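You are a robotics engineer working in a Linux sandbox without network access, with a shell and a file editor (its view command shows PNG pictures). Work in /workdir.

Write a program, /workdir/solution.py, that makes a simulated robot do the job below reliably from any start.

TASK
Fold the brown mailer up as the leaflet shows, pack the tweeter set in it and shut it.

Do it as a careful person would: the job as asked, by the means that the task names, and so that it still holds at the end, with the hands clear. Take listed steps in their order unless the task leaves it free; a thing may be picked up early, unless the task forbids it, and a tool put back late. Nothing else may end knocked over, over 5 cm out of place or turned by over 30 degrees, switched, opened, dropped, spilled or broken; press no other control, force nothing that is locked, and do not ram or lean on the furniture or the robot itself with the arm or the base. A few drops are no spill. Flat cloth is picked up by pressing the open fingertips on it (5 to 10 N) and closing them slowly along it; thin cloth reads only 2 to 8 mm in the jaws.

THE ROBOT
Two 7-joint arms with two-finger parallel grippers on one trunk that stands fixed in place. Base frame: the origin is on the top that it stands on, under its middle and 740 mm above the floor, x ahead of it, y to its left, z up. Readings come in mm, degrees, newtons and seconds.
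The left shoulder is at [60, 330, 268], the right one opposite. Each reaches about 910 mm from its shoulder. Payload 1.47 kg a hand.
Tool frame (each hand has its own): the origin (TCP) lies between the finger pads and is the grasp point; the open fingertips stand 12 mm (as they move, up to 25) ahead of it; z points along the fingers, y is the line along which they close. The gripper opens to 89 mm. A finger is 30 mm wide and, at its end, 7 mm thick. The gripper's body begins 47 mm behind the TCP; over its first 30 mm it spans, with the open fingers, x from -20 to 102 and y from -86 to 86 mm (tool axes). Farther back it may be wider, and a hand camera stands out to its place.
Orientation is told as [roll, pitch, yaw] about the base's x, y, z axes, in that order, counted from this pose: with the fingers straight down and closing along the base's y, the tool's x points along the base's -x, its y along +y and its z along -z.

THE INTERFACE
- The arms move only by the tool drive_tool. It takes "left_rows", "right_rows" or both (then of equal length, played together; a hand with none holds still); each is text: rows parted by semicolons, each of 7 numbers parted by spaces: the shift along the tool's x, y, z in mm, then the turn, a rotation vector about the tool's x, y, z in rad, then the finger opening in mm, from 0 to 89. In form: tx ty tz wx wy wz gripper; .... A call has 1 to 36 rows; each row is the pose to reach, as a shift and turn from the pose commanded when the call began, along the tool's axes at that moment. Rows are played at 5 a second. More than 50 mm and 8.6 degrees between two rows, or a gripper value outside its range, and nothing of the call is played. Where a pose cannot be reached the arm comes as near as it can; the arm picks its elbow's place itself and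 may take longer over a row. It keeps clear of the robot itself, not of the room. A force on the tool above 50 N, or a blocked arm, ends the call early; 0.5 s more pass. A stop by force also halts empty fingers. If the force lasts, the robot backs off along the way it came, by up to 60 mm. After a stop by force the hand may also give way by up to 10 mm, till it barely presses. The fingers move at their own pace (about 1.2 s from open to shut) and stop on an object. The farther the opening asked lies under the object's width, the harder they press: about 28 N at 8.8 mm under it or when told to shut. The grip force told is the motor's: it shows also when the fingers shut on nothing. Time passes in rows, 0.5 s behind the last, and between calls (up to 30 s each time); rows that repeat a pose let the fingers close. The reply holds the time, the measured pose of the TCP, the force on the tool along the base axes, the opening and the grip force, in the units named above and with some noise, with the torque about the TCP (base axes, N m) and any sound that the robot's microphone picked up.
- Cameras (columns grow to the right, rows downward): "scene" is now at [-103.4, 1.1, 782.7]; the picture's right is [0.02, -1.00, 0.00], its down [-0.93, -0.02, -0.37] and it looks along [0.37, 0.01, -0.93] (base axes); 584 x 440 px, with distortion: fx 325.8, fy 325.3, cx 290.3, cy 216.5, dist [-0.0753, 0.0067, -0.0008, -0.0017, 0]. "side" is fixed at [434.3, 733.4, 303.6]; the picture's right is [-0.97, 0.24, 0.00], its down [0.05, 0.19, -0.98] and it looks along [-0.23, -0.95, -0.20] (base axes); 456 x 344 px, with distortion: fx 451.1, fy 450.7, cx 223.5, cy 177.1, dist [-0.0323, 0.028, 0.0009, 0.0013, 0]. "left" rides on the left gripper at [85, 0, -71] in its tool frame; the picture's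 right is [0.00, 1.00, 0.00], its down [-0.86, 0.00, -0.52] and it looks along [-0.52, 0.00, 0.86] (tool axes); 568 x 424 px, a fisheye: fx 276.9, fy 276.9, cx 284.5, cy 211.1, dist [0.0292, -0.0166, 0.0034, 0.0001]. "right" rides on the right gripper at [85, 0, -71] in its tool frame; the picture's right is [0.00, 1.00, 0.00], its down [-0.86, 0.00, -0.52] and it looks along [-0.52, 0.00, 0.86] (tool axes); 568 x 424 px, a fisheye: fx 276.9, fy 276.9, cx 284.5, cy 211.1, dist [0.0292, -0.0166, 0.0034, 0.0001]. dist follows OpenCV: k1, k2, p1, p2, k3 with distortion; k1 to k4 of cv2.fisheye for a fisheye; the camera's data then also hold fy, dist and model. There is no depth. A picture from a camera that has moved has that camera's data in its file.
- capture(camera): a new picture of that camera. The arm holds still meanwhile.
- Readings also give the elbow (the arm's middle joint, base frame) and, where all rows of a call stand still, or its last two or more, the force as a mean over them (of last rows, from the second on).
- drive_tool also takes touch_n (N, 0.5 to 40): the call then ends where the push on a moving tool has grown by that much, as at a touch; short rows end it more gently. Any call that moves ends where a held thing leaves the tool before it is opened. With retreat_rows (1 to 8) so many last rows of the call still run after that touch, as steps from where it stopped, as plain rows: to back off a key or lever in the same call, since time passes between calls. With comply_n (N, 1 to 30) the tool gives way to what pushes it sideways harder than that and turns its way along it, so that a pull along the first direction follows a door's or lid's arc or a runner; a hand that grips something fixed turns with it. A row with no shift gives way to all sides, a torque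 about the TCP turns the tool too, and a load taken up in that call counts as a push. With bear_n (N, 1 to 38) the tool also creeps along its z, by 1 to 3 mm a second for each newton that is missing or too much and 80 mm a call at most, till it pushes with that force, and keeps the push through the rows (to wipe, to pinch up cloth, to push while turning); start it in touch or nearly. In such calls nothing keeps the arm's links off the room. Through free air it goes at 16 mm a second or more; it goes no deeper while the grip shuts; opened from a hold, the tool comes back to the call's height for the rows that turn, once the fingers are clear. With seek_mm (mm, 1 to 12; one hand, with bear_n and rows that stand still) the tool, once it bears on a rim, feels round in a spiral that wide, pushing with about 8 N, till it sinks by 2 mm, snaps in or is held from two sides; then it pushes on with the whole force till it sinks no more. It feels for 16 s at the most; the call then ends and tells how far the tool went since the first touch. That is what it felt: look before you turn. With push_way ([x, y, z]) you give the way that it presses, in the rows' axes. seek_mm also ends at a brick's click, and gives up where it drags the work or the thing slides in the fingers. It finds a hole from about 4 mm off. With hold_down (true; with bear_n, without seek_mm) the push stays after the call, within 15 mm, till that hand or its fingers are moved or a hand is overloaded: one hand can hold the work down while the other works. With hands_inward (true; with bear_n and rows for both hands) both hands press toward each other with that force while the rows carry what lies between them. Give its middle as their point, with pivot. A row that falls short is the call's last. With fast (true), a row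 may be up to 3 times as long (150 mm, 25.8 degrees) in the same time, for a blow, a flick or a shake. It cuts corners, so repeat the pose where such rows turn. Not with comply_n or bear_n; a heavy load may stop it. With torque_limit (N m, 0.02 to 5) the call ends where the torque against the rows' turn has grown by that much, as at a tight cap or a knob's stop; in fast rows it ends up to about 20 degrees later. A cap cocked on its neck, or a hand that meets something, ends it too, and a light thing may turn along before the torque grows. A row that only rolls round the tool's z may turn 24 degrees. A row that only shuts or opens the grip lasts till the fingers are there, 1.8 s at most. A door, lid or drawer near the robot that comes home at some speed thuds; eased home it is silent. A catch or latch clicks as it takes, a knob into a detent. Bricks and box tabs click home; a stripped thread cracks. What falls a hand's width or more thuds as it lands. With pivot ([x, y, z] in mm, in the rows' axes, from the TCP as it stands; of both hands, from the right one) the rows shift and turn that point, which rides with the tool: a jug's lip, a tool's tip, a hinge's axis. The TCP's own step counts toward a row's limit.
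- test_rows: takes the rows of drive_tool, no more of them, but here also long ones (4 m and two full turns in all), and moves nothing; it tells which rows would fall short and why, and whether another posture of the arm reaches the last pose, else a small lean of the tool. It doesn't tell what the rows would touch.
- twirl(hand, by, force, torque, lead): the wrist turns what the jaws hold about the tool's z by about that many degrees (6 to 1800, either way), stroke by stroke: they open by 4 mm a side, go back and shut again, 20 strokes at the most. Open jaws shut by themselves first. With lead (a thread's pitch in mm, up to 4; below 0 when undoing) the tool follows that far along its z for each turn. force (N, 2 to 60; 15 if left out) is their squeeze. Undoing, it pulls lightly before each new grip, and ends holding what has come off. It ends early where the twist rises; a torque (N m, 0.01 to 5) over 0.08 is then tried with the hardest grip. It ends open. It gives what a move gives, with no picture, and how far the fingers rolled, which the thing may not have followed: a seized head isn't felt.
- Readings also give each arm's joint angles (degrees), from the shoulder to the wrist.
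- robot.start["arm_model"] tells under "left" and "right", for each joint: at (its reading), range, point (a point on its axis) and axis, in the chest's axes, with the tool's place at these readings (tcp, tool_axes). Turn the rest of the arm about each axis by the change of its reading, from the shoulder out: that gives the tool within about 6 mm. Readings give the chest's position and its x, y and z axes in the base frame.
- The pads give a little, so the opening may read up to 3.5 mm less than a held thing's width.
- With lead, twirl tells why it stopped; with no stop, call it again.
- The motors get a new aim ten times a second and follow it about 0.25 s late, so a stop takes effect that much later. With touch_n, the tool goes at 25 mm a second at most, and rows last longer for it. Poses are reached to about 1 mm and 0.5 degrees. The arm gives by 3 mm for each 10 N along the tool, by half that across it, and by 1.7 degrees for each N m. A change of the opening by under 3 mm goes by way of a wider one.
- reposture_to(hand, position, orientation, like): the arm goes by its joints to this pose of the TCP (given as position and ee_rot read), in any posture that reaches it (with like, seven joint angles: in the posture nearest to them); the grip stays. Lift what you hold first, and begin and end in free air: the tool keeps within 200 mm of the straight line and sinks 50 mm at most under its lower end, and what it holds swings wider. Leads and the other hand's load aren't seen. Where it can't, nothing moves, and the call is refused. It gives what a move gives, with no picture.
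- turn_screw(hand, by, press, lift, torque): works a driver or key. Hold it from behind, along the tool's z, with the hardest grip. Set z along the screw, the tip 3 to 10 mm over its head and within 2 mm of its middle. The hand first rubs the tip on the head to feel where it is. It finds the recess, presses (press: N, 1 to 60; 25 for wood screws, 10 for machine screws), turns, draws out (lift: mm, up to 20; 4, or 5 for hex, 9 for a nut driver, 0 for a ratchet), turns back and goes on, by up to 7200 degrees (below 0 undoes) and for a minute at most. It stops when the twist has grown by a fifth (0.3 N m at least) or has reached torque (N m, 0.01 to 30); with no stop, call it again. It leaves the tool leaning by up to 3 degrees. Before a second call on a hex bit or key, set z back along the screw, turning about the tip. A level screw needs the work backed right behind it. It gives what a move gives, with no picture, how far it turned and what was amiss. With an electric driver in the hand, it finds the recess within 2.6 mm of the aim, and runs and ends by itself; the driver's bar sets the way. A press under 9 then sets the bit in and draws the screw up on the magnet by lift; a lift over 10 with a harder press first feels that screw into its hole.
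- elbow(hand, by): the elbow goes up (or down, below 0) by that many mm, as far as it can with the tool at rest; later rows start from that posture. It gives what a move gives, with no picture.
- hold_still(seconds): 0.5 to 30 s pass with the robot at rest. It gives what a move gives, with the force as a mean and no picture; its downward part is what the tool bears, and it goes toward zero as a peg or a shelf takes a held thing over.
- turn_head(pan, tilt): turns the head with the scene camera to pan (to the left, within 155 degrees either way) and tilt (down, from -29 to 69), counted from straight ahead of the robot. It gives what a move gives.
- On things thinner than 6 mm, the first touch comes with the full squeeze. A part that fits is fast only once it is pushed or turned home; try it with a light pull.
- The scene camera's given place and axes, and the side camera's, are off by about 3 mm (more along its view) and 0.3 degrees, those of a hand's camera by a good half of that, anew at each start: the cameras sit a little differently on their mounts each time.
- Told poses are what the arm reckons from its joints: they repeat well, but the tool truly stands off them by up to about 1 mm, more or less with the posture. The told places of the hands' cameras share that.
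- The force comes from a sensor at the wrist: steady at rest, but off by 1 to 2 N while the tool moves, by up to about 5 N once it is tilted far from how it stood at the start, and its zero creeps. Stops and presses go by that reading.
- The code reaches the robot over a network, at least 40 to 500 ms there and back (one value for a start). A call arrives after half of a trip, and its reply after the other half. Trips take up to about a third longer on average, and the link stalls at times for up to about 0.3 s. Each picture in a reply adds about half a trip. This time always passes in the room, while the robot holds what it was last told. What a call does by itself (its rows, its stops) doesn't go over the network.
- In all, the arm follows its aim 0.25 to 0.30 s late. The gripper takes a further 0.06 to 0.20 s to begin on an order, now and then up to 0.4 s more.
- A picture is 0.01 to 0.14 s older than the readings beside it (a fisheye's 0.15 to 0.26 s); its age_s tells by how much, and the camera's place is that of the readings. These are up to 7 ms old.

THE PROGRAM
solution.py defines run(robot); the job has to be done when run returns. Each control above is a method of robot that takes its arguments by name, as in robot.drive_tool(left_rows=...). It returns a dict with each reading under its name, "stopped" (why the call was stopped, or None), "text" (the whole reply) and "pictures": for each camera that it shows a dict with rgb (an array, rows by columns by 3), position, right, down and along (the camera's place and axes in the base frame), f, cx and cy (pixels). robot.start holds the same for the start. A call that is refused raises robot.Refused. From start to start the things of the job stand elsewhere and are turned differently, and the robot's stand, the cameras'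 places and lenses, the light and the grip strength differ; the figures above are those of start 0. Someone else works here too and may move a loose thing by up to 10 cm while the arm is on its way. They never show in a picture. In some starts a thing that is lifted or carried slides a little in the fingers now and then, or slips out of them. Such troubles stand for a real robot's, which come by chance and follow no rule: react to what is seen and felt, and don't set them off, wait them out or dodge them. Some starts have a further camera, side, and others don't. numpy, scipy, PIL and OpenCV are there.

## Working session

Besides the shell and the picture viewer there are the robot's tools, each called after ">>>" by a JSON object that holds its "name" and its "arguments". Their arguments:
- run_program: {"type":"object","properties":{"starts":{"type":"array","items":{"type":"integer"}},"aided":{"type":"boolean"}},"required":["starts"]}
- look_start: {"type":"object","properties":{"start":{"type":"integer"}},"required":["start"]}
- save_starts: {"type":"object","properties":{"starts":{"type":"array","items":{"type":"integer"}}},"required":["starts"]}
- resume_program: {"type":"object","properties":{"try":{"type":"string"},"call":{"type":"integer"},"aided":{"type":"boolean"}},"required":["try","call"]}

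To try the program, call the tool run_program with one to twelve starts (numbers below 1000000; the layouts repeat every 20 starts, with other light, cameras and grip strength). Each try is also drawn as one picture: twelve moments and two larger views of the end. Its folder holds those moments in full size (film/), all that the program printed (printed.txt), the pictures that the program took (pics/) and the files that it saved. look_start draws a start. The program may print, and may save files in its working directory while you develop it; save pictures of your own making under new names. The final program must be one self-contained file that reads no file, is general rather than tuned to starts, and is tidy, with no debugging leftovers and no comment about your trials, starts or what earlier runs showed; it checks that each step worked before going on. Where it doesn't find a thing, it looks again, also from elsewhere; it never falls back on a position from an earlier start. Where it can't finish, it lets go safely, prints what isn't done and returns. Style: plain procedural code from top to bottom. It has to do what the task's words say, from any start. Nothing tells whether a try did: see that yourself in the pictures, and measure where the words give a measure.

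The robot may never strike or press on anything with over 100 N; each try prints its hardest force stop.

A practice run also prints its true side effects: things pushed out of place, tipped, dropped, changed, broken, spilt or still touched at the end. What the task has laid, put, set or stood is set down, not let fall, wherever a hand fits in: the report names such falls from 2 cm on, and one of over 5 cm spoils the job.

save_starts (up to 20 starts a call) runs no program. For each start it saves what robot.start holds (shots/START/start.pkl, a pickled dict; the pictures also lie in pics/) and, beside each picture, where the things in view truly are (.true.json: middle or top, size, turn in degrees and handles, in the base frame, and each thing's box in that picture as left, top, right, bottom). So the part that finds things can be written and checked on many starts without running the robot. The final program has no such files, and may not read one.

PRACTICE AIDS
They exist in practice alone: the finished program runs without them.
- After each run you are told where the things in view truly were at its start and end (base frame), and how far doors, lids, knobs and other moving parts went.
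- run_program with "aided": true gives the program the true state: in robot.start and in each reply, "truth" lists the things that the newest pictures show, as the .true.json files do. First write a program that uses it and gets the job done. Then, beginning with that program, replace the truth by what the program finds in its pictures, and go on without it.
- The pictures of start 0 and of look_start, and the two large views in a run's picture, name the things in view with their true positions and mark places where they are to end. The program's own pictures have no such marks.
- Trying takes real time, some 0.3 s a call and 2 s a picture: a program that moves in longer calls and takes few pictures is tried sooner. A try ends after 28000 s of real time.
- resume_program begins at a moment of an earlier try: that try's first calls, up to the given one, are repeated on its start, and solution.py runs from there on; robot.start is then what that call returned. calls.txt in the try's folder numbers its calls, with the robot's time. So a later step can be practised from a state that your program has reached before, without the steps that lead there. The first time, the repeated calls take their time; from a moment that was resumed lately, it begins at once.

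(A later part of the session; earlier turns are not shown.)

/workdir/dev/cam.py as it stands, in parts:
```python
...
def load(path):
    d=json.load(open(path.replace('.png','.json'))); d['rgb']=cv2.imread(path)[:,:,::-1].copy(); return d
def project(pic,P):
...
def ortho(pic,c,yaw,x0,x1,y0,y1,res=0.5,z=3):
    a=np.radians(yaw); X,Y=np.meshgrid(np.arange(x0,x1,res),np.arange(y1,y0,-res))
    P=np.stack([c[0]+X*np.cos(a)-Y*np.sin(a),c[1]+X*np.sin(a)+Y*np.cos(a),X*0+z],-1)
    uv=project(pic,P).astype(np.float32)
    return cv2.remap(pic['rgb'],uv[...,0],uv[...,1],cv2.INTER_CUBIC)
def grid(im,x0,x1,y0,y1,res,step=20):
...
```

View /workdir/v.png

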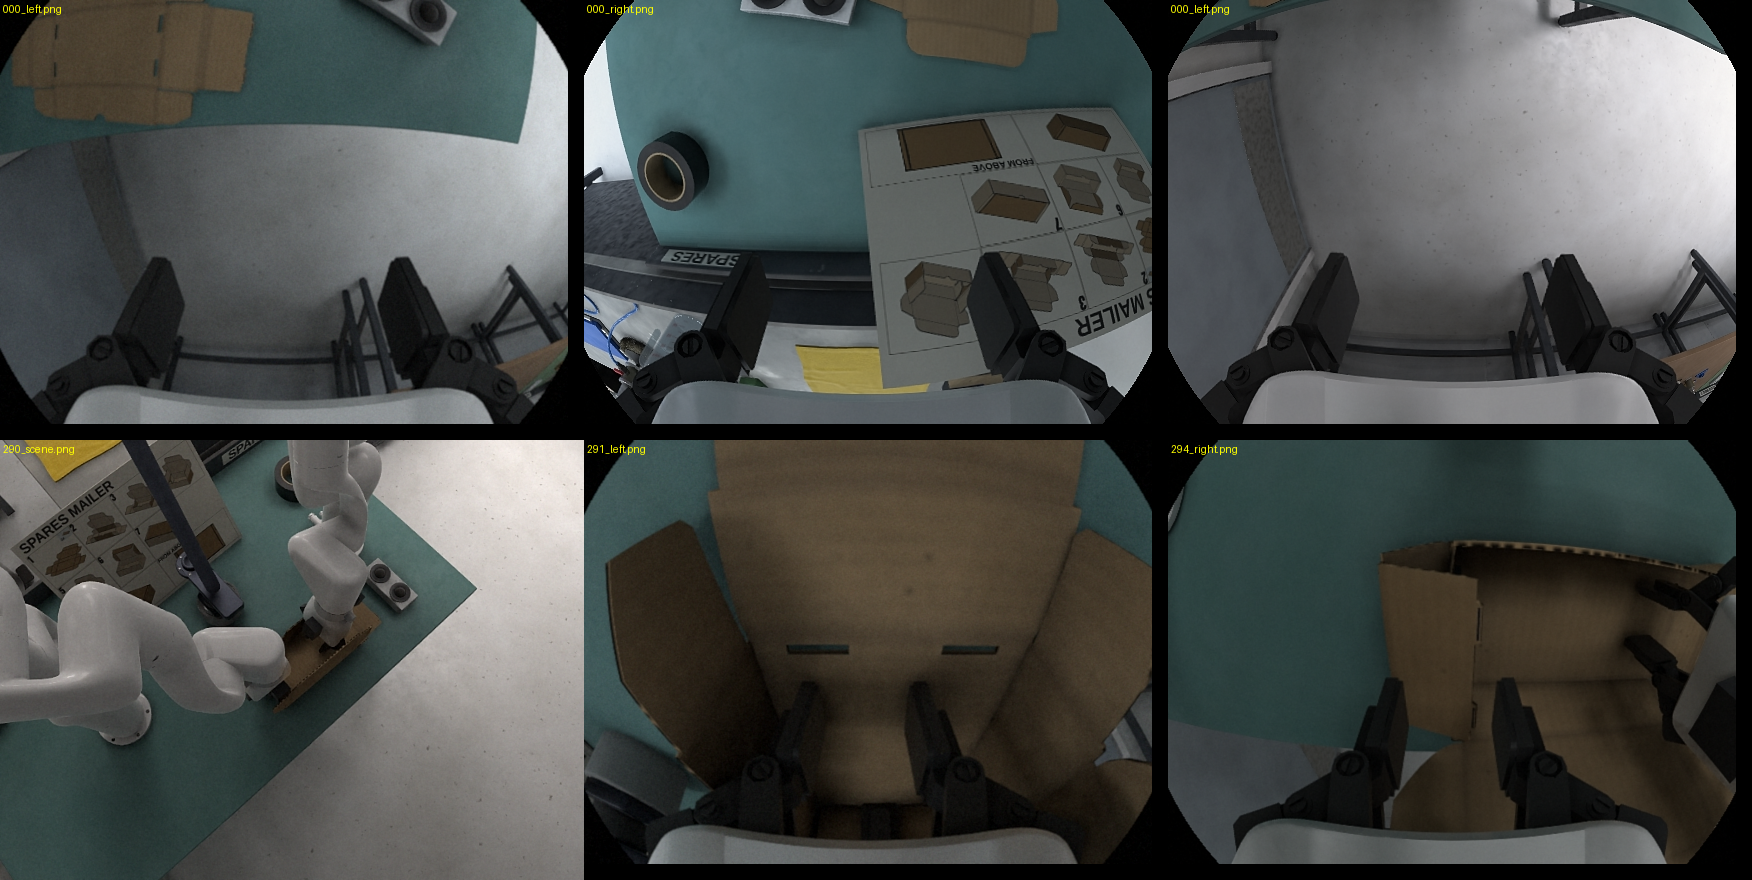

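```bash
cd /workdir; for r in 035 036 037; do echo == $r; RUN=runs/${r}_start7 dev/lg . 150 | grep -v '^  stopped' | head -48; done
```

```text
== 035
grip 56.8
 hold L tip=[42.7 39.2 2.1] F=[-3.5 8.2 29.1] R tip=[79. -91. 236.4] F=[0.2 -0. -0.2] | M=[218, -143] 2
 push 18.5 R tip=[41.8 -124.9 1.2] F=[1.4 -18.7 1.4]
 first R tip=[41. -117.5 27.8] F=[1. -16.5 2.7] | M=[218, -143] 1 FW=29.9
 low R tip=[42.6 -131.6 0.9] F=[-0.1 -0.7 2.1] | FW=9.4
 push 10.5 R tip=[41.6 -123.8 1.4] F=[1.4 -10.7 0.5]
 early R tip=[41.7 -107.2 33.1] F=[0.4 -10.8 4.1] | FW=49.4
 top R tip=[41.4 -37.3 25. ] F=[-1.7 -12.3 11. ] | FW=144.9 lfe=-20.8 rfe=-20.8
 back R tip=[42.3 -97.2 37.2] F=[-0. -0.1 -0.5] | FW=74.2 lfe=-8.3 rfe=-8.3
 top R tip=[41.7 -34.2 21.5] F=[-4.1 -13.6 15.9] | FW=151.1 lfe=-41 rfe=-41
 back R tip=[41.9 -94.1 38.3] F=[0.1 -0.1 -0.5] | FW=81 lfe=-25 rfe=-25
 top R tip=[41.7 -31.8 16.5] F=[-1.2 -9.2 8.4] | FW=158.6 lfe=-69.8 rfe=-69.8
 back R tip=[42.1 -92.8 38.3] F=[-0.1 0. -0.6] | FW=86 lfe=-32.9 rfe=-32.9
 top R tip=[41.8 -31.6 15.9] F=[-1.4 -9.5 10.2] | FW=159.5 lfe=-73 rfe=-73
 back R tip=[41.8 -92.3 39.1] F=[0.1 -0. -0.6] | FW=89.2 lfe=-35.6 rfe=-35.6
 off R tip=[42. -102. 129.] F=[0.1 -0.2 -0.7]
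 hold L tip=[-1.2 284.5 130.2] F=[-0.2 0.4 -0.1] R tip=[10.4 150.5 3.6] F=[-3.8 -8.5 32.1] | M=[218, -142] 1
 push 17.2 L tip=[9.6 281.2 1.2] F=[5.3 17.5 3.7]
 first L tip=[8. 275.3 22.4] F=[1.9 15.4 1.5] | M=[218, -142] 2 TF=25.6
 low L tip=[10. 286.7 0.9] F=[-0.1 0.3 0.1] | TF=7
 push 7.7 L tip=[9.4 280.5 0.9] F=[1.3 8. 1.6]
 early L tip=[9.5 268.9 27.1] F=[0.4 16.6 7.7] | TF=42.6
 top L tip=[9.7 217.3 31.7] F=[0.1 4.3 1.6] | TF=120.4
 back L tip=[9.7 265.3 23.6] F=[0.1 0.3 -0.1] | TF=60.8
 off L tip=[10. 275.8 114.3] F=[-0.2 0.4 0. ]
 hold L tip=[14.9 276.5 114.2] F=[-0.1 0.1 -0.3] R tip=[78.5 -14.4 4.7] F=[-4.6 -0.7 24.5] | M=[218, -143] 2
 pinched L tip=[0.1 227.2 19.2] F=[-0.6 1.4 -0.3] | M=[219, -143] 2 TF=67.6
3.3
 arc 30 L tip=[-0.4 203. 100.1] F=[1. -2.1 -4.1] | M=[219, -142] 2 BW=24 LID=8.9 TF=40.1
 arc 60 L tip=[0.4 143.1 161.4] F=[0.4 -1.3 -6.6] | M=[219, -142] 1 tilt1 BW=53.9 LID=8 TF=13.5
 arc 90 L tip=[-0.1 61.3 183.6] F=[0.2 1.9 -6.6] | M=[219, -143, 3.0] 2 tilt1 BW=84.5 LID=6.8 TF=-12.7
 arc 105 L tip=[-0.3 18.8 177. ] F=[0. 3.4 -5.1] | M=[219, -143] 2 BW=100 rw=-3.9 TF=-25.9
(104.3, 'body')
 holder off L tip=[0. 18.5 179.9] F=[-0.7 0.6 2.3] | M=[220, -159] 1 BW=94.9 TF=-21.6
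 arc 130 L tip=[0. -48.8 147.8] F=[0. 0. 2.8] | M=[220, -146] 2 FW=88.7 BW=123.3 LID=7.4 TF=-37
 arc 150 L tip=[-0. -88. 103.6] F=[-0.4 1. 2.5] | M=[220, -144] 2 tilt1 BW=137.6 rbe=-2.8 LID=16.3 TF=-48.8
 !! off right [-0.7 -0.3 47.9] ['right hand out of reach, approached as far as the arm can: row 8 (row 8: the arm would meet the other arm; short by 1
127 234.6 s drive_tool
short
02:01
== 036
 back L tip=[0.3 81.3 179.4] F=[-0.1 0.2 0. ] | M=[221, -151] 0 FW=88.2 BW=76.8 rfe=-35.5 LID=4.1
 off L tip=[0.1 90.8 249.6] F=[-0.2 0.3 -0.2] R tip=[167.5 -71.5 116.9] F=[0.2 -0.4 -0.7] | M=[222, -151] 0 BW=68.4 LID=3.3
 FW pinched 2.9 L tip=[25.3 -58.9 27.5] F=[0.2 0.3 -0.7] | FW=84.7 BW=67.7 lfe=-35.5
 carried L tip=[25.5 -60.1 29.1] F=[-0.6 0. -0.2] | M=[228, 48, 3.0] -90 tilt1 FW=83.8 BW=65.3 LID=2.8
 off L tip=[26.1 -67.2 159.1] F=[-0.5 -0.1 -0.5] R tip=[450.5 149.8 256.1] F=[0.3 -0. -0.7] | M=[229, 48] -90
 end L tip=[-180. 70.3 235.6] F=[-0.2 0. -0.4] R tip=[279.9 70.1 236. ] F=[0.3 0.2 -0.7]
 hold L tip=[-182.1 71.2 235.7] F=[-0.2 -0.2 -0.3] R tip=[169.4 1.3 4.6] F=[1.4 -4.2 24.1]
 spiral (95, 125) L tip=[46.1 52.2 122.4] F=[-0.3 0. -0.4] | BW=61.1 TF=65.1
 spiral (114, 78) L tip=[44.9 37.2 68.4] F=[-0.3 -0.2 -0.6]
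 !! off left [12.8 -3.3 14.7] []
 spiral (135, 47) L tip=[48.9 53.2 48.3] F=[-5.4 13.8 21.2] | BW=49.5 LID=11.3 TF=88.6
 spiral (152, 42) L tip=[46.8 37.8 24.4] F=[-2.2 2.8 7.3] | LID=79 TF=70
 spiral (160, 41) L tip=[47.8 39.2 21.9] F=[-3.8 4.3 12.9]
 dwell L tip=[47.7 39. 21.8] F=[-3.6 4.1 12.9]
 dwell L tip=[47.8 38.9 21.8] F=[-3.8 4.2 13.2]
 dwell L tip=[47.8 38.9 21.8] F=[-3.4 3.8 13.1] | M=[229, 47] -90
 back L tip=[45.6 73.7 139.6] F=[-0.1 0. -0.7] | M=[229, 48] -90 BW=22.7 LID=44.5 TF=65.1
 off L tip=[45.7 134.5 256.9] F=[-0.3 -0.1 -0.7] | BW=20.9 LID=39.2 TF=62
 stopped: stopped in row 3 (right hand): the held thing left the tool; the commanded pose is now the
 end L tip=[-182. 71.2 235.4] F=[-0.1 0.2 -0.4] R tip=[278.1 70.8 235.6] F=[0.3 0.2 -0.5] | M=[229, 47] -90
174 326.0 s drive_tool

02:01
== 037
#157 spiral (110, 145) L tip=[31. 6.7 134.9] F=[-0.8 0.5 -0.3] | M=[229, 48] -90 FW=84 BW=110.5 lfe=-35.5 rfe=-35.5 LID=5.4 TF=6.9
#158 spiral (125, 100) L tip=[31.6 2.7 81.6] F=[-0.6 0.4 0.5] | BW=125.1 LID=6
#159 spiral (138, 46) L tip=[32. 30.5 34.4] F=[-0.5 1.4 3.9] | BW=135.7 LID=3.6
#160 spiral (152, 42) L tip=[33.4 30.8 28.4] F=[-1.4 4. 12.4] | BW=140 lbe=-5.9 rbe=-5.9
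 !! off left [5. -3.7 7.8] []
#161 spiral (160, 41) L tip=[33.8 30.8 25.7] F=[-3.3 4.1 19.3] | BW=143.1 lbe=-12.2 rbe=-12.2
#162 dwell L tip=[34.1 29.2 23.5] F=[-1.6 3.2 14.9] | BW=147.4 lbe=-25.7 rbe=-25.7
#163 dwell L tip=[33.8 28.9 22.9] F=[-1. 3.2 13.7] | BW=148.4 lbe=-28.6 rbe=-28.6
#164 dwell L tip=[33.8 28.7 22.7] F=[-0.6 3.2 13. ] | BW=148.9 lbe=-30.9 rbe=-30.9
#165 back L tip=[30.9 81.3 147.3] F=[-0.1 0. -0.7] | M=[228, 48] -90 BW=91.4 lbe=-14 rbe=-14 TF=6.4
#167 off L tip=[30.1 105.1 259.7] F=[-0.1 -0.2 -0.4] | M=[229, 48] -90 BW=88.7
 stopped: stopped in row 3 (right hand): the held thing left the tool; the commanded pose is now the
#175 end L tip=[-181.5 70.6 235.6] F=[-0.3 0.1 -0.4] R tip=[277.6 71. 235.5] F=[0. 0.2 -0.8]
175 331.8 s drive_tool

02:01
```

```bash
cd /workdir; for r in 043 044 047 051; do echo == $r; RUN=runs/${r}_start7 dev/lg . 170 | grep -v '^  stopped' | head -60; done
```

```text
== 043
 load [4.3 -4.9 28.7]
 load [2. -2.2 31.3]
 load [0.2 -0.3 29.6]
#269 hold L tip=[-276.1 20. 253.9] F=[-0.2 0.2 -0.5] R tip=[58.6 -10.5 4.8] F=[0.9 -0.5 28.6] | M=[230, -50] -90 FW=84.2 BW=85.9 lfe=-35.3 rfe=89.4 lbe=-13.9 ro=89.5 rt=8
#276 ear 156 L tip=[-71.2 28.8 13.9] F=[-8.7 0.1 0.5] | M=[234, -52] -92 lbe=139.9 lw=5.8
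#277 dwell L tip=[-70.8 29.1 13.8] F=[-6.7 0.1 0.6] | M=[234, -52] -93 lbe=139 lw=6.4
#278 ear back L tip=[-117.3 24.7 13.5] F=[0.1 0.2 -0.6] | lbe=81.9 lw=0.5
#280 off L tip=[-139.6 0.2 75.3] F=[0. 0. -0.5]
#280 h R tip=[60. -10.2 4.9] F=[3.3 0.3 29.2]
#285 ear 150 L tip=[-73.2 -25.4 13.4] F=[-0.8 0.4 0. ] | lfe=149.5
#286 dwell L tip=[-73.4 -25.4 13.4] F=[-0.6 0.9 -0.3]
#287 ear back L tip=[-116.7 -27.9 13.1] F=[-0.3 0.2 -0.7] | lfe=88.6
#289 off L tip=[-122.3 -28. 73.1] F=[-0.5 0.3 -0.6]
#292 FW push -58 L tip=[-59.6 -75.1 36.2] F=[-1.3 -4.3 0.7] | FW=89.6
#293 FW left L tip=[-59.2 -95.2 101.4] F=[-0.5 0.5 -0.6] | M=[235, -52] -93
#296 BW push 46 L tip=[-60.2 60.9 160.3] F=[0.5 2.1 -0.4] | M=[234, -52] -93 BW=87.8 LID=8.9 TF=2.3
#297 BW left L tip=[-119.8 145.4 215.5] F=[-0.2 0.5 -0.3] | LID=2.9
#299 h R tip=[58.1 -11.1 5. ] F=[3.5 1.4 30.2]
#307 push 11.2 L tip=[-224.4 -0.1 0.2] F=[-11.4 2. 3.2]
#308 lift 5 P=7.9 L tip=[-223.6 -0.9 8.4] F=[-8.1 -0.1 -0.4] | lo=2.1 lt=2.6 li=2.3
#309 lift 11 P=9.6 L tip=[-220.2 -1. 20. ] F=[-9.7 -0.6 1. ] | lt=11.1 li=11.1
#310 lift 17 P=8.1 L tip=[-216.1 -0.9 30.9] F=[-8.1 -0.4 1.4] | lt=14.9 li=14.7
#311 lift 24 P=5.3 L tip=[-210.2 -0.9 43.2] F=[-5.3 -1.4 1.1] | lo=7.1 lt=20.2
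#312 low L tip=[-230.8 0.1 0.7] F=[-0.1 -0.1 -0.3] | lt=4 li=-0.5
#315 push 4.7 L tip=[-224.2 0. 0.2] F=[-4.9 0.7 1. ]
#316 lift 12 P=6.0 L tip=[-222.3 -0.2 11.3] F=[-6.2 0.4 0.1] | lo=0.7 lt=9.6 li=4.1
#317 lift 20 P=6.2 L tip=[-217.6 -0.6 26.1] F=[-6.3 0.4 0.9] | lo=3.1 lt=15.6 li=9.7
#318 lift 32 P=3.0 L tip=[-207.4 -0.5 47.2] F=[-3.4 0.2 0.2] | lo=11.3 lt=20.9 li=13.3
#319 lift 48 P=2.0 L tip=[-187.2 -0.1 71.5] F=[-2.5 1. 0.3] | lo=24.9 lt=27.9
#320 lift 66 P=1.0 L tip=[-157.9 -0.3 89.8] F=[-1.4 0.2 0.2] | lbe=84.1 lo=46.1 li=10.1
#321 push (100, 86, 1) L tip=[-107.1 -12.1 86. ] F=[-0.9 0.4 0.4] | lbe=88.8 lo=83.3 lt=19.5 li=4.5
#322 push (72, 76) L tip=[-80.1 -11.5 76.1] F=[-3.4 -0.4 0.6] | lfe=90.1 lbe=90.1 lo=90.5 lt=37.9 li=11.8
#323 push (62, 60) L tip=[-68.6 -11.3 61.2] F=[-0.3 -0.7 1.8] | lt=70.3 li=10.7
#323 h R tip=[58.6 -11.3 4.9] F=[2.2 -0.1 29.3]
#324 open L tip=[-93.3 -11.8 53.9] F=[0.3 1.2 2.1] | lfe=89.4 lbe=89.3 lo=88.1 lt=73.6 li=8.7
#325 roll (85, 103, 55, 16) g=19.1 gf=2.5 L tip=[-92.8 -11.6 54. ] F=[-0.3 -0.4 4.2] | lo=87 lt=82 li=7
#326 roll (85, 103, 51, 16) g=18.7 gf=0.7 L tip=[-93.4 -11.5 49.6] F=[-0.1 -0.1 3.7] | lo=86.5 lt=95.6
#327 roll (82, 103, 34, 8) g=22.4 gf=2.9 L tip=[-90.2 -11.3 33.9] F=[4.5 -0.3 0.9] | lo=88.4 lt=98.3 li=44.7
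#328 roll (76, 102, 22, 0) g=27.3 gf=1.4 L tip=[-88. -11.5 22.4] F=[1.4 0.1 0.2] | li=52.5
#329 roll (80, 100, 24, 0) g=21.6 gf=3.3 L tip=[-90.3 -11.9 23. ] F=[-2.1 1.7 -2.4] | lo=89 li=60
#330 roll (85, 99, 28, 0) g=20.0 gf=10.4 L tip=[-90.4 -12. 27.1] F=[2.4 1.1 -4.8] | M=[234, -52, 3.0] -93 tilt1 lt=95.8 li=64.4
#331 roll (90, 98, 31, 0) g=17.6 gf=16.7 L tip=[-91.7 -12. 30.5] F=[3.8 -0.2 -4.7] | M=[234, -52, 5.0] -93 tilt2 FW=89.1 lt=87 li=77.1
#332 roll (93, 97, 33, 0) g=16.5 gf=14.4 L tip=[-92.2 -12. 32.3] F=[4.4 0.6 -5.2] | lt=82.1 li=84.4
#333 roll (93, 97, 24, 0) g=16.5 gf=14.0 L tip=[-93.5 -11.6 25.4] F=[-1.5 -1.4 5.3] | M=[234, -52] -93 lt=81 li=85.7
#334 roll (95, 95, 16, 0) g=17.6 gf=16.2 L tip=[-92.4 -10.6 21.1] F=[-6.8 -3.2 20.6] | lo=90.1 lt=78.1 li=88.7
#337 off L tip=[-93.2 -12.7 235.5] F=[-0.2 -0.1 -0.7] | lfe=88.4 lbe=84.8 li=49.7
 stopped: stopped in row 3 (right hand): the held thing left the tool; the commanded pose is now the
#341 end L tip=[-93.2 -12.6 235.7] F=[-0.3 0.3 -0.4] R tip=[61.9 -17.5 246.2] F=[0.8 -0.2 -1.1] | M=[233, -53] -93 lo=50.6 lt=56.6
341 625.7 s drive_tool

02:01
== 044
#328 roll (76, 104, 22, 0) g=28.8 gf=1.0 L tip=[-91.8 -12.2 21.3] F=[1.1 0.3 2. ] | M=[234, -52] -93 FW=89.2 BW=87.8 lfe=89.4 rfe=89.5 lbe=89.4 rbe=89.5 lo=88.8 lt=98.3 l
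#329 roll (72, 106, 10, 0) g=47.5 gf=0.9 L tip=[-91.3 -11.5 9.9] F=[0.9 0.9 -0.2] | li=53.6
#330 roll (78, 106, 13, 0) g=29.3 gf=2.8 L tip=[-91.7 -11.3 12.6] F=[5.5 -0.2 -1.2] | lt=96.9 li=62.9
#331 roll (84, 106, 16, 0) g=24.9 gf=4.8 L tip=[-92. -11. 16.6] F=[10.1 0.6 -1.2] | M=[234, -51] -93 lt=96.4 li=63.7
#332 roll (88, 106, 19, 0) g=20.9 gf=5.2 L tip=[-93.1 -11.2 20.1] F=[10.5 0.5 -0.5] | M=[234, -50] -93 lt=95 li=65.6
#333 roll (92, 106, 22, 0) g=16.5 gf=6.2 L tip=[-96.3 -11.2 21.9] F=[10.2 0.7 -1.1] | M=[234, -49] -93 lt=79.3 li=88.7
#334 roll (96, 106, 25, 0) g=12.8 gf=7.0 L tip=[-98.4 -11.6 24.2] F=[10.5 0.7 -4.5] | M=[234, -48] -93 lo=89.3 lt=71.5 li=102.1
#335 roll (95, 100, 26, 0) g=9.7 gf=13.1 L tip=[-99.5 -11.8 24.2] F=[-1.5 2.2 0.1] | BW=87.2 lo=90.4 li=108.7
#336 roll (93, 97, 20, 0) g=9.7 gf=12.3 L tip=[-99.3 -11.4 21.1] F=[-10.4 -0.1 12.8] | lfe=90 lbe=90 lt=80.4 li=100
['heard: click, click']
#339 off L tip=[-98.6 -12.3 238. ] F=[-0.5 0.3 -0.2] | M=[234, -49] -93 lfe=89.5 li=98.6 LID=2.6 TF=2.3
 stopped: stopped in row 3 (right hand): the held thing left the tool; the commanded pose is now the
#343 end L tip=[-98.6 -12.4 238.5] F=[-0.6 0.4 -0.5] R tip=[59.6 -11.7 253.3] F=[0.8 -0.4 -1.5] | M=[233, -51] -93 lbe=89.5 lo=89.5
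343 628.7 s drive_tool

02:01
== 047
#351 bear R tip=[43.3 -55.7 29.1] F=[3.1 -1.2 6.5] | M=[234, -50] -93 FW=89.4 BW=87.2 lfe=89.5 lo=89.5 lt=80.5 li=98.6 ro=89.5 rt=81 ri=98.1 LID=2.5 TF=2.3
#357 at wing L tip=[-130.6 79.2 97.5] F=[-0.1 -0.2 -0.3] | M=[234, -49] -93
#358 wing g=0 L tip=[-132.9 51.7 97.7] F=[-1. 2.1 -0.7] | FW=90 BW=88.3 LID=7.8 lw=11.2
#359 wing g=0 L tip=[-124.2 34.3 99.5] F=[-3.5 2. -1.3] | M=[234, -50, 4.0] -93 tilt2 FW=91.5 BW=91.5 LID=8.7 lw=27.9
#360 wing g=0 L tip=[-97.9 33.1 106.4] F=[-3.4 0.7 -0.2] | M=[235, -51, 4.0] -94 tilt2 LID=1.5 lw=88.4
#361 wing g=48 L tip=[-97.6 57.6 107.9] F=[-2. -0.7 -1. ] | M=[235, -51, 3.0] -94 tilt1 lw=89.7
#362 wing g=28 L tip=[-76.5 56.7 107.4] F=[-2. -0.5 -0.6] | M=[235, -51] -94 FW=90.6 LID=-2.3 lw=139.4
#363 wing g=10 L tip=[-70.3 57.7 107.4] F=[-2. -0.7 -0.2] | FW=90 BW=91 lw=164.4
#364 dwell L tip=[-70.3 57.7 107.2] F=[-1.3 -0.8 -0.3]
#365 wing left L tip=[-158.2 58.1 111.8] F=[0.1 0.4 -0.3] | M=[234, -50] -93 LID=0.7 lw=96.7
#370 off R tip=[45.5 -57.6 254.8] F=[0.9 -0.2 -1.6]
#377 FW pinched 2.9 L tip=[-44.2 -56.7 29.6] F=[-0.4 0.5 -0.4] | M=[232, -50] -94
#378 bear L tip=[-43.2 -56.1 29.5] F=[-2.4 -2.1 10. ] | M=[233, -51] -94
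#382 at wing R tip=[131.4 78.4 97.2] F=[0.8 -0.5 -1.7]
#383 wing g=0 R tip=[133.1 51.7 97.2] F=[1.9 1.1 -1.7] | M=[233, -52] -94 LID=4.9 rw=8.1
#384 wing g=0 R tip=[124.7 35.1 99.7] F=[3.3 2.4 -1.9] | M=[232, -52, 3.0] -94 tilt2 FW=91.1 BW=91.5 LID=9.8 rw=21.5
#385 wing g=0 R tip=[98.9 34. 106.7] F=[4.2 -0.1 -3.2] | M=[234, -50, 4.0] -93 tilt2 LID=2.4 rw=77.2
#386 wing g=48 R tip=[98.4 57.6 106.9] F=[3.9 -0.3 -2.3] | M=[234, -50, 3.0] -93 tilt2 LID=3.3 rw=80.9
#387 wing g=29 R tip=[77. 55.6 107. ] F=[3.6 -1.1 -1.5] | M=[235, -49] -92 tilt1 LID=-0.7 rw=137.2
#388 wing g=10 R tip=[71.4 56.5 107.2] F=[3.2 -1.6 -1.5] | M=[235, -49] -92 FW=90.5 LID=-2.6 rw=159.9
#389 dwell R tip=[71.6 57. 107.3] F=[2.6 -1.5 -1.6] | M=[235, -50] -93 BW=90.9 rw=160.8
#390 wing left R tip=[159.1 57.9 113.1] F=[0.7 -0.5 -1.7] | M=[233, -51] -93 LID=0.7 rw=94.1
#399 TF pinched 3.3 R tip=[44.7 57.6 190.2] F=[-0.2 -1.4 -1.6] | LID=-2 TF=0.5
#400 tuck (-30, 32) R tip=[44.6 112.9 177.3] F=[0.7 -1.6 2.5] | M=[234, -51] -93 BW=83.3 LID=-20.6 TF=28.5
#401 tuck (-60, 80) R tip=[44. 146.4 137.5] F=[2.9 2.5 3.8] | LID=-50.7 TF=77.5
#402 tuck (-60, 115) R tip=[44.3 134.4 126.4] F=[3. 2.9 3.7] | LID=-51.5 TF=113.9
#403 dwell R tip=[44.4 134.1 126.1] F=[2. 1.9 2.9] | M=[233, -51] -93
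#404 back R tip=[44.8 90.2 175.6] F=[1.8 1.6 0.9] | LID=-16.7 TF=59.1
#407 off R tip=[44.8 54.6 225.1] F=[0.9 -0.3 -1.5] | M=[233, -51] -94 LID=-22.4
#411 off L tip=[-46.3 -56. 254.9] F=[-0. 0.7 -0.3]
grip 56.8
weight [0.1 0.2 -1.9]
#420 over L tip=[-0.5 -5.4 30.2] F=[-0.3 0.9 -2.2]
#421 down L tip=[-0.7 -5.4 21.1] F=[0.1 0.7 -2.2]
#425 packed L tip=[0.4 -40.3 251. ] F=[-0.2 1. -0.4]
{'name': 'tweeter set', 'centre': [226, -54, 22.0], 'size': [135, 57, 38.0], 'yaw': -95, 'tilt': 0, 'foot_top_z': [3, 41.0]}
426 779.0 s capture

02:01
== 051
#429 over R tip=[4.8 97.3 211.1] F=[0.8 -0.3 -1.3] | M=[233, -51] -94 FW=90.2 BW=83.4 rbe=89.7 lo=89.5 lt=80.6 li=98.5 ro=89.5 rt=81.1 ri=98 LID=-22.5 lw=96.5 rw=94.1 TF=
#430 lower (-38, 102) R tip=[5.2 95.4 163.5] F=[1.1 -0.5 1.1] | LID=-32.8 TF=100.3
#431 lower (-8, 102) R tip=[5.2 37.9 164.2] F=[2.4 -0. 1.4] | LID=-3.7
#432 lower (8, 102) R tip=[5.4 6.4 156. ] F=[-0.2 -0.8 1.1] | LID=13
#437 tuck (20, 103) L tip=[-3.8 51.8 116.1] F=[-0.2 0.7 -0.6] R tip=[4.8 -15.6 143.6] F=[0.7 -0.5 1.9] | LID=27.3 TF=99.1
#438 tuck (36, 106) L tip=[-4. 44.8 92.6] F=[-0.3 1. 0.1] R tip=[4.8 -39.3 119.5] F=[0.5 -2. 2. ] | BW=84.9 LID=41.3 TF=102.7
#439 tuck (52, 114) L tip=[-3.8 44.5 76.3] F=[0.8 1.9 1.9] R tip=[4.8 -51.5 90.9] F=[-0.2 -2.7 0.8] | LID=56.4 TF=108.7
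#440 tuck (64, 118) L tip=[-3.4 41. 71.4] F=[1.2 3.2 3.6] R tip=[5.6 -56.1 71.9] F=[0.1 -3.5 -1. ] | M=[233, -52] -93 LID=66.7 TF=110.1
#441 tuck (72, 118) L tip=[-3.7 39. 67.7] F=[0.1 3.2 6.1] R tip=[5.3 -58.2 59.6] F=[0.9 -3.5 -1.2] | LID=73.4 TF=109.6
#442 in L tip=[-3.5 37.9 65.4] F=[-1. 3.4 10.4] R tip=[5.4 -58.8 58.7] F=[0.6 -4.4 -1. ] | BW=85.4 LID=77.6
#444 B off L tip=[-3.7 36.1 62.6] F=[0.2 2. 4.2] R tip=[154.2 -72. 170.1] F=[0.9 -0.5 -1.6] | BW=86.3 LID=81.5 TF=94.5
#445 home L tip=[-3.9 35.2 59. ] F=[1.1 0.9 4.1] | LID=87.3 TF=90.9
#446 home L tip=[-4. 34.8 55. ] F=[-0.7 0.3 5. ] | LID=93.2 TF=85.8
#447 home L tip=[-3.7 35. 53.6] F=[-3.6 -2.8 12.6] | LID=96.2 TF=82.7
#448 dwell L tip=[-3.1 35.5 53.6] F=[-2.6 -1.7 12.1]
#449 off L tip=[-4.2 35.3 79. ] F=[-0. 0.4 -0.5] | M=[234, -52] -93
#451 later L tip=[-5. 35. 179.1] F=[-0.1 0.7 -0.2]
451 845.9 s hold_still

02:01
```

```bash
cd /workdir; cat > dev/t5.py <<'E'
import sys; sys.path.insert(0,'dev')
from cam import *
ims=[]
for s in range(20):
  for c in ('left','right'):
    T={t['name']:t for t in json.load(open('shots/%d/pics/000_%s.true.json'%(s,c)))['things']}
    t=T.get('tweeter set')
    if not t: continue
    p=load('shots/%d/pics/000_%s.png'%(s,c)); uv=project(p,[t['centre']])[0]
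    if uv[1]<25 or len(ims)>=4: continue
    ims.append(grid(ortho(p,t['centre'],t['yaw'],-90,90,-50,50,0.4,38),-90,90,-50,50,0.4,10))
top=np.hstack(ims); o=[]
for s in (15,16):
    p=load('shots/%d/pics/000_right.png'%s); o.append(grid(ortho(p,(0,0),0,200,650,-400,150,1,0),200,650,-400,150,1,50))
for s in (1,3,8):
    p=load('shots/%d/pics/000_scene.png'%s); o.append(grid(ortho(p,(0,0),0,-100,500,-550,550,2,0),-100,500,-550,550,2,100))
o=np.hstack(o); W=max(top.shape[1],o.shape[1]); pad=lambda a:np.pad(a,((0,0),(0,W-a.shape[1]),(0,0)))
cv2.imwrite('v.png',np.vstack([pad(top),pad(o)])[:,:,::-1])
E
python3 dev/t5.py
```

```text
(no output)
```

View /workdir/v.png

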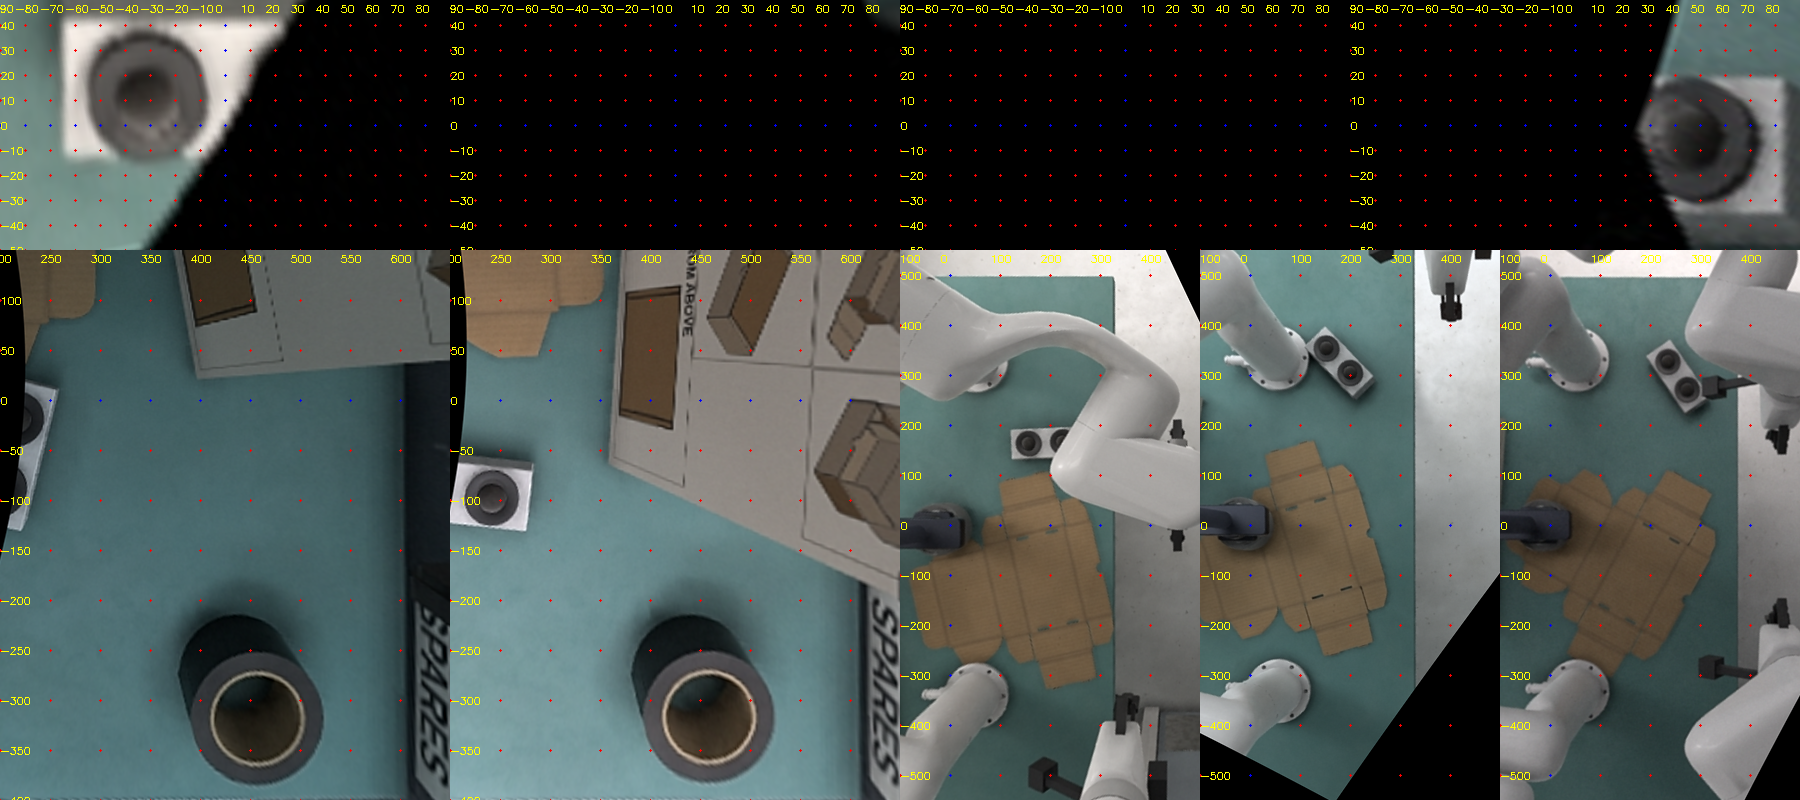

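```bash
cd /workdir; cat > dev/t5.py <<'E'
import sys; sys.path.insert(0,'dev')
from cam import *
rows=[]
for z in (24,30,38):
  ims=[]
  for s,c in ((15,'scene'),(16,'scene'),(2,'scene'),(5,'scene')):
    T={t['name']:t for t in json.load(open('shots/%d/pics/000_%s.true.json'%(s,c)))['things']}
    t=T.get('tweeter set')
    p=load('shots/%d/pics/000_%s.png'%(s,c))
    ims.append(grid(ortho(p,t['centre'],t['yaw'],-90,90,-50,50,0.4,z),-90,90,-50,50,0.4,10))
  rows.append(np.hstack(ims))
cv2.imwrite('v.png',np.vstack(rows)[:,:,::-1])
E
python3 dev/t5.py
```

```text
(no output)
```

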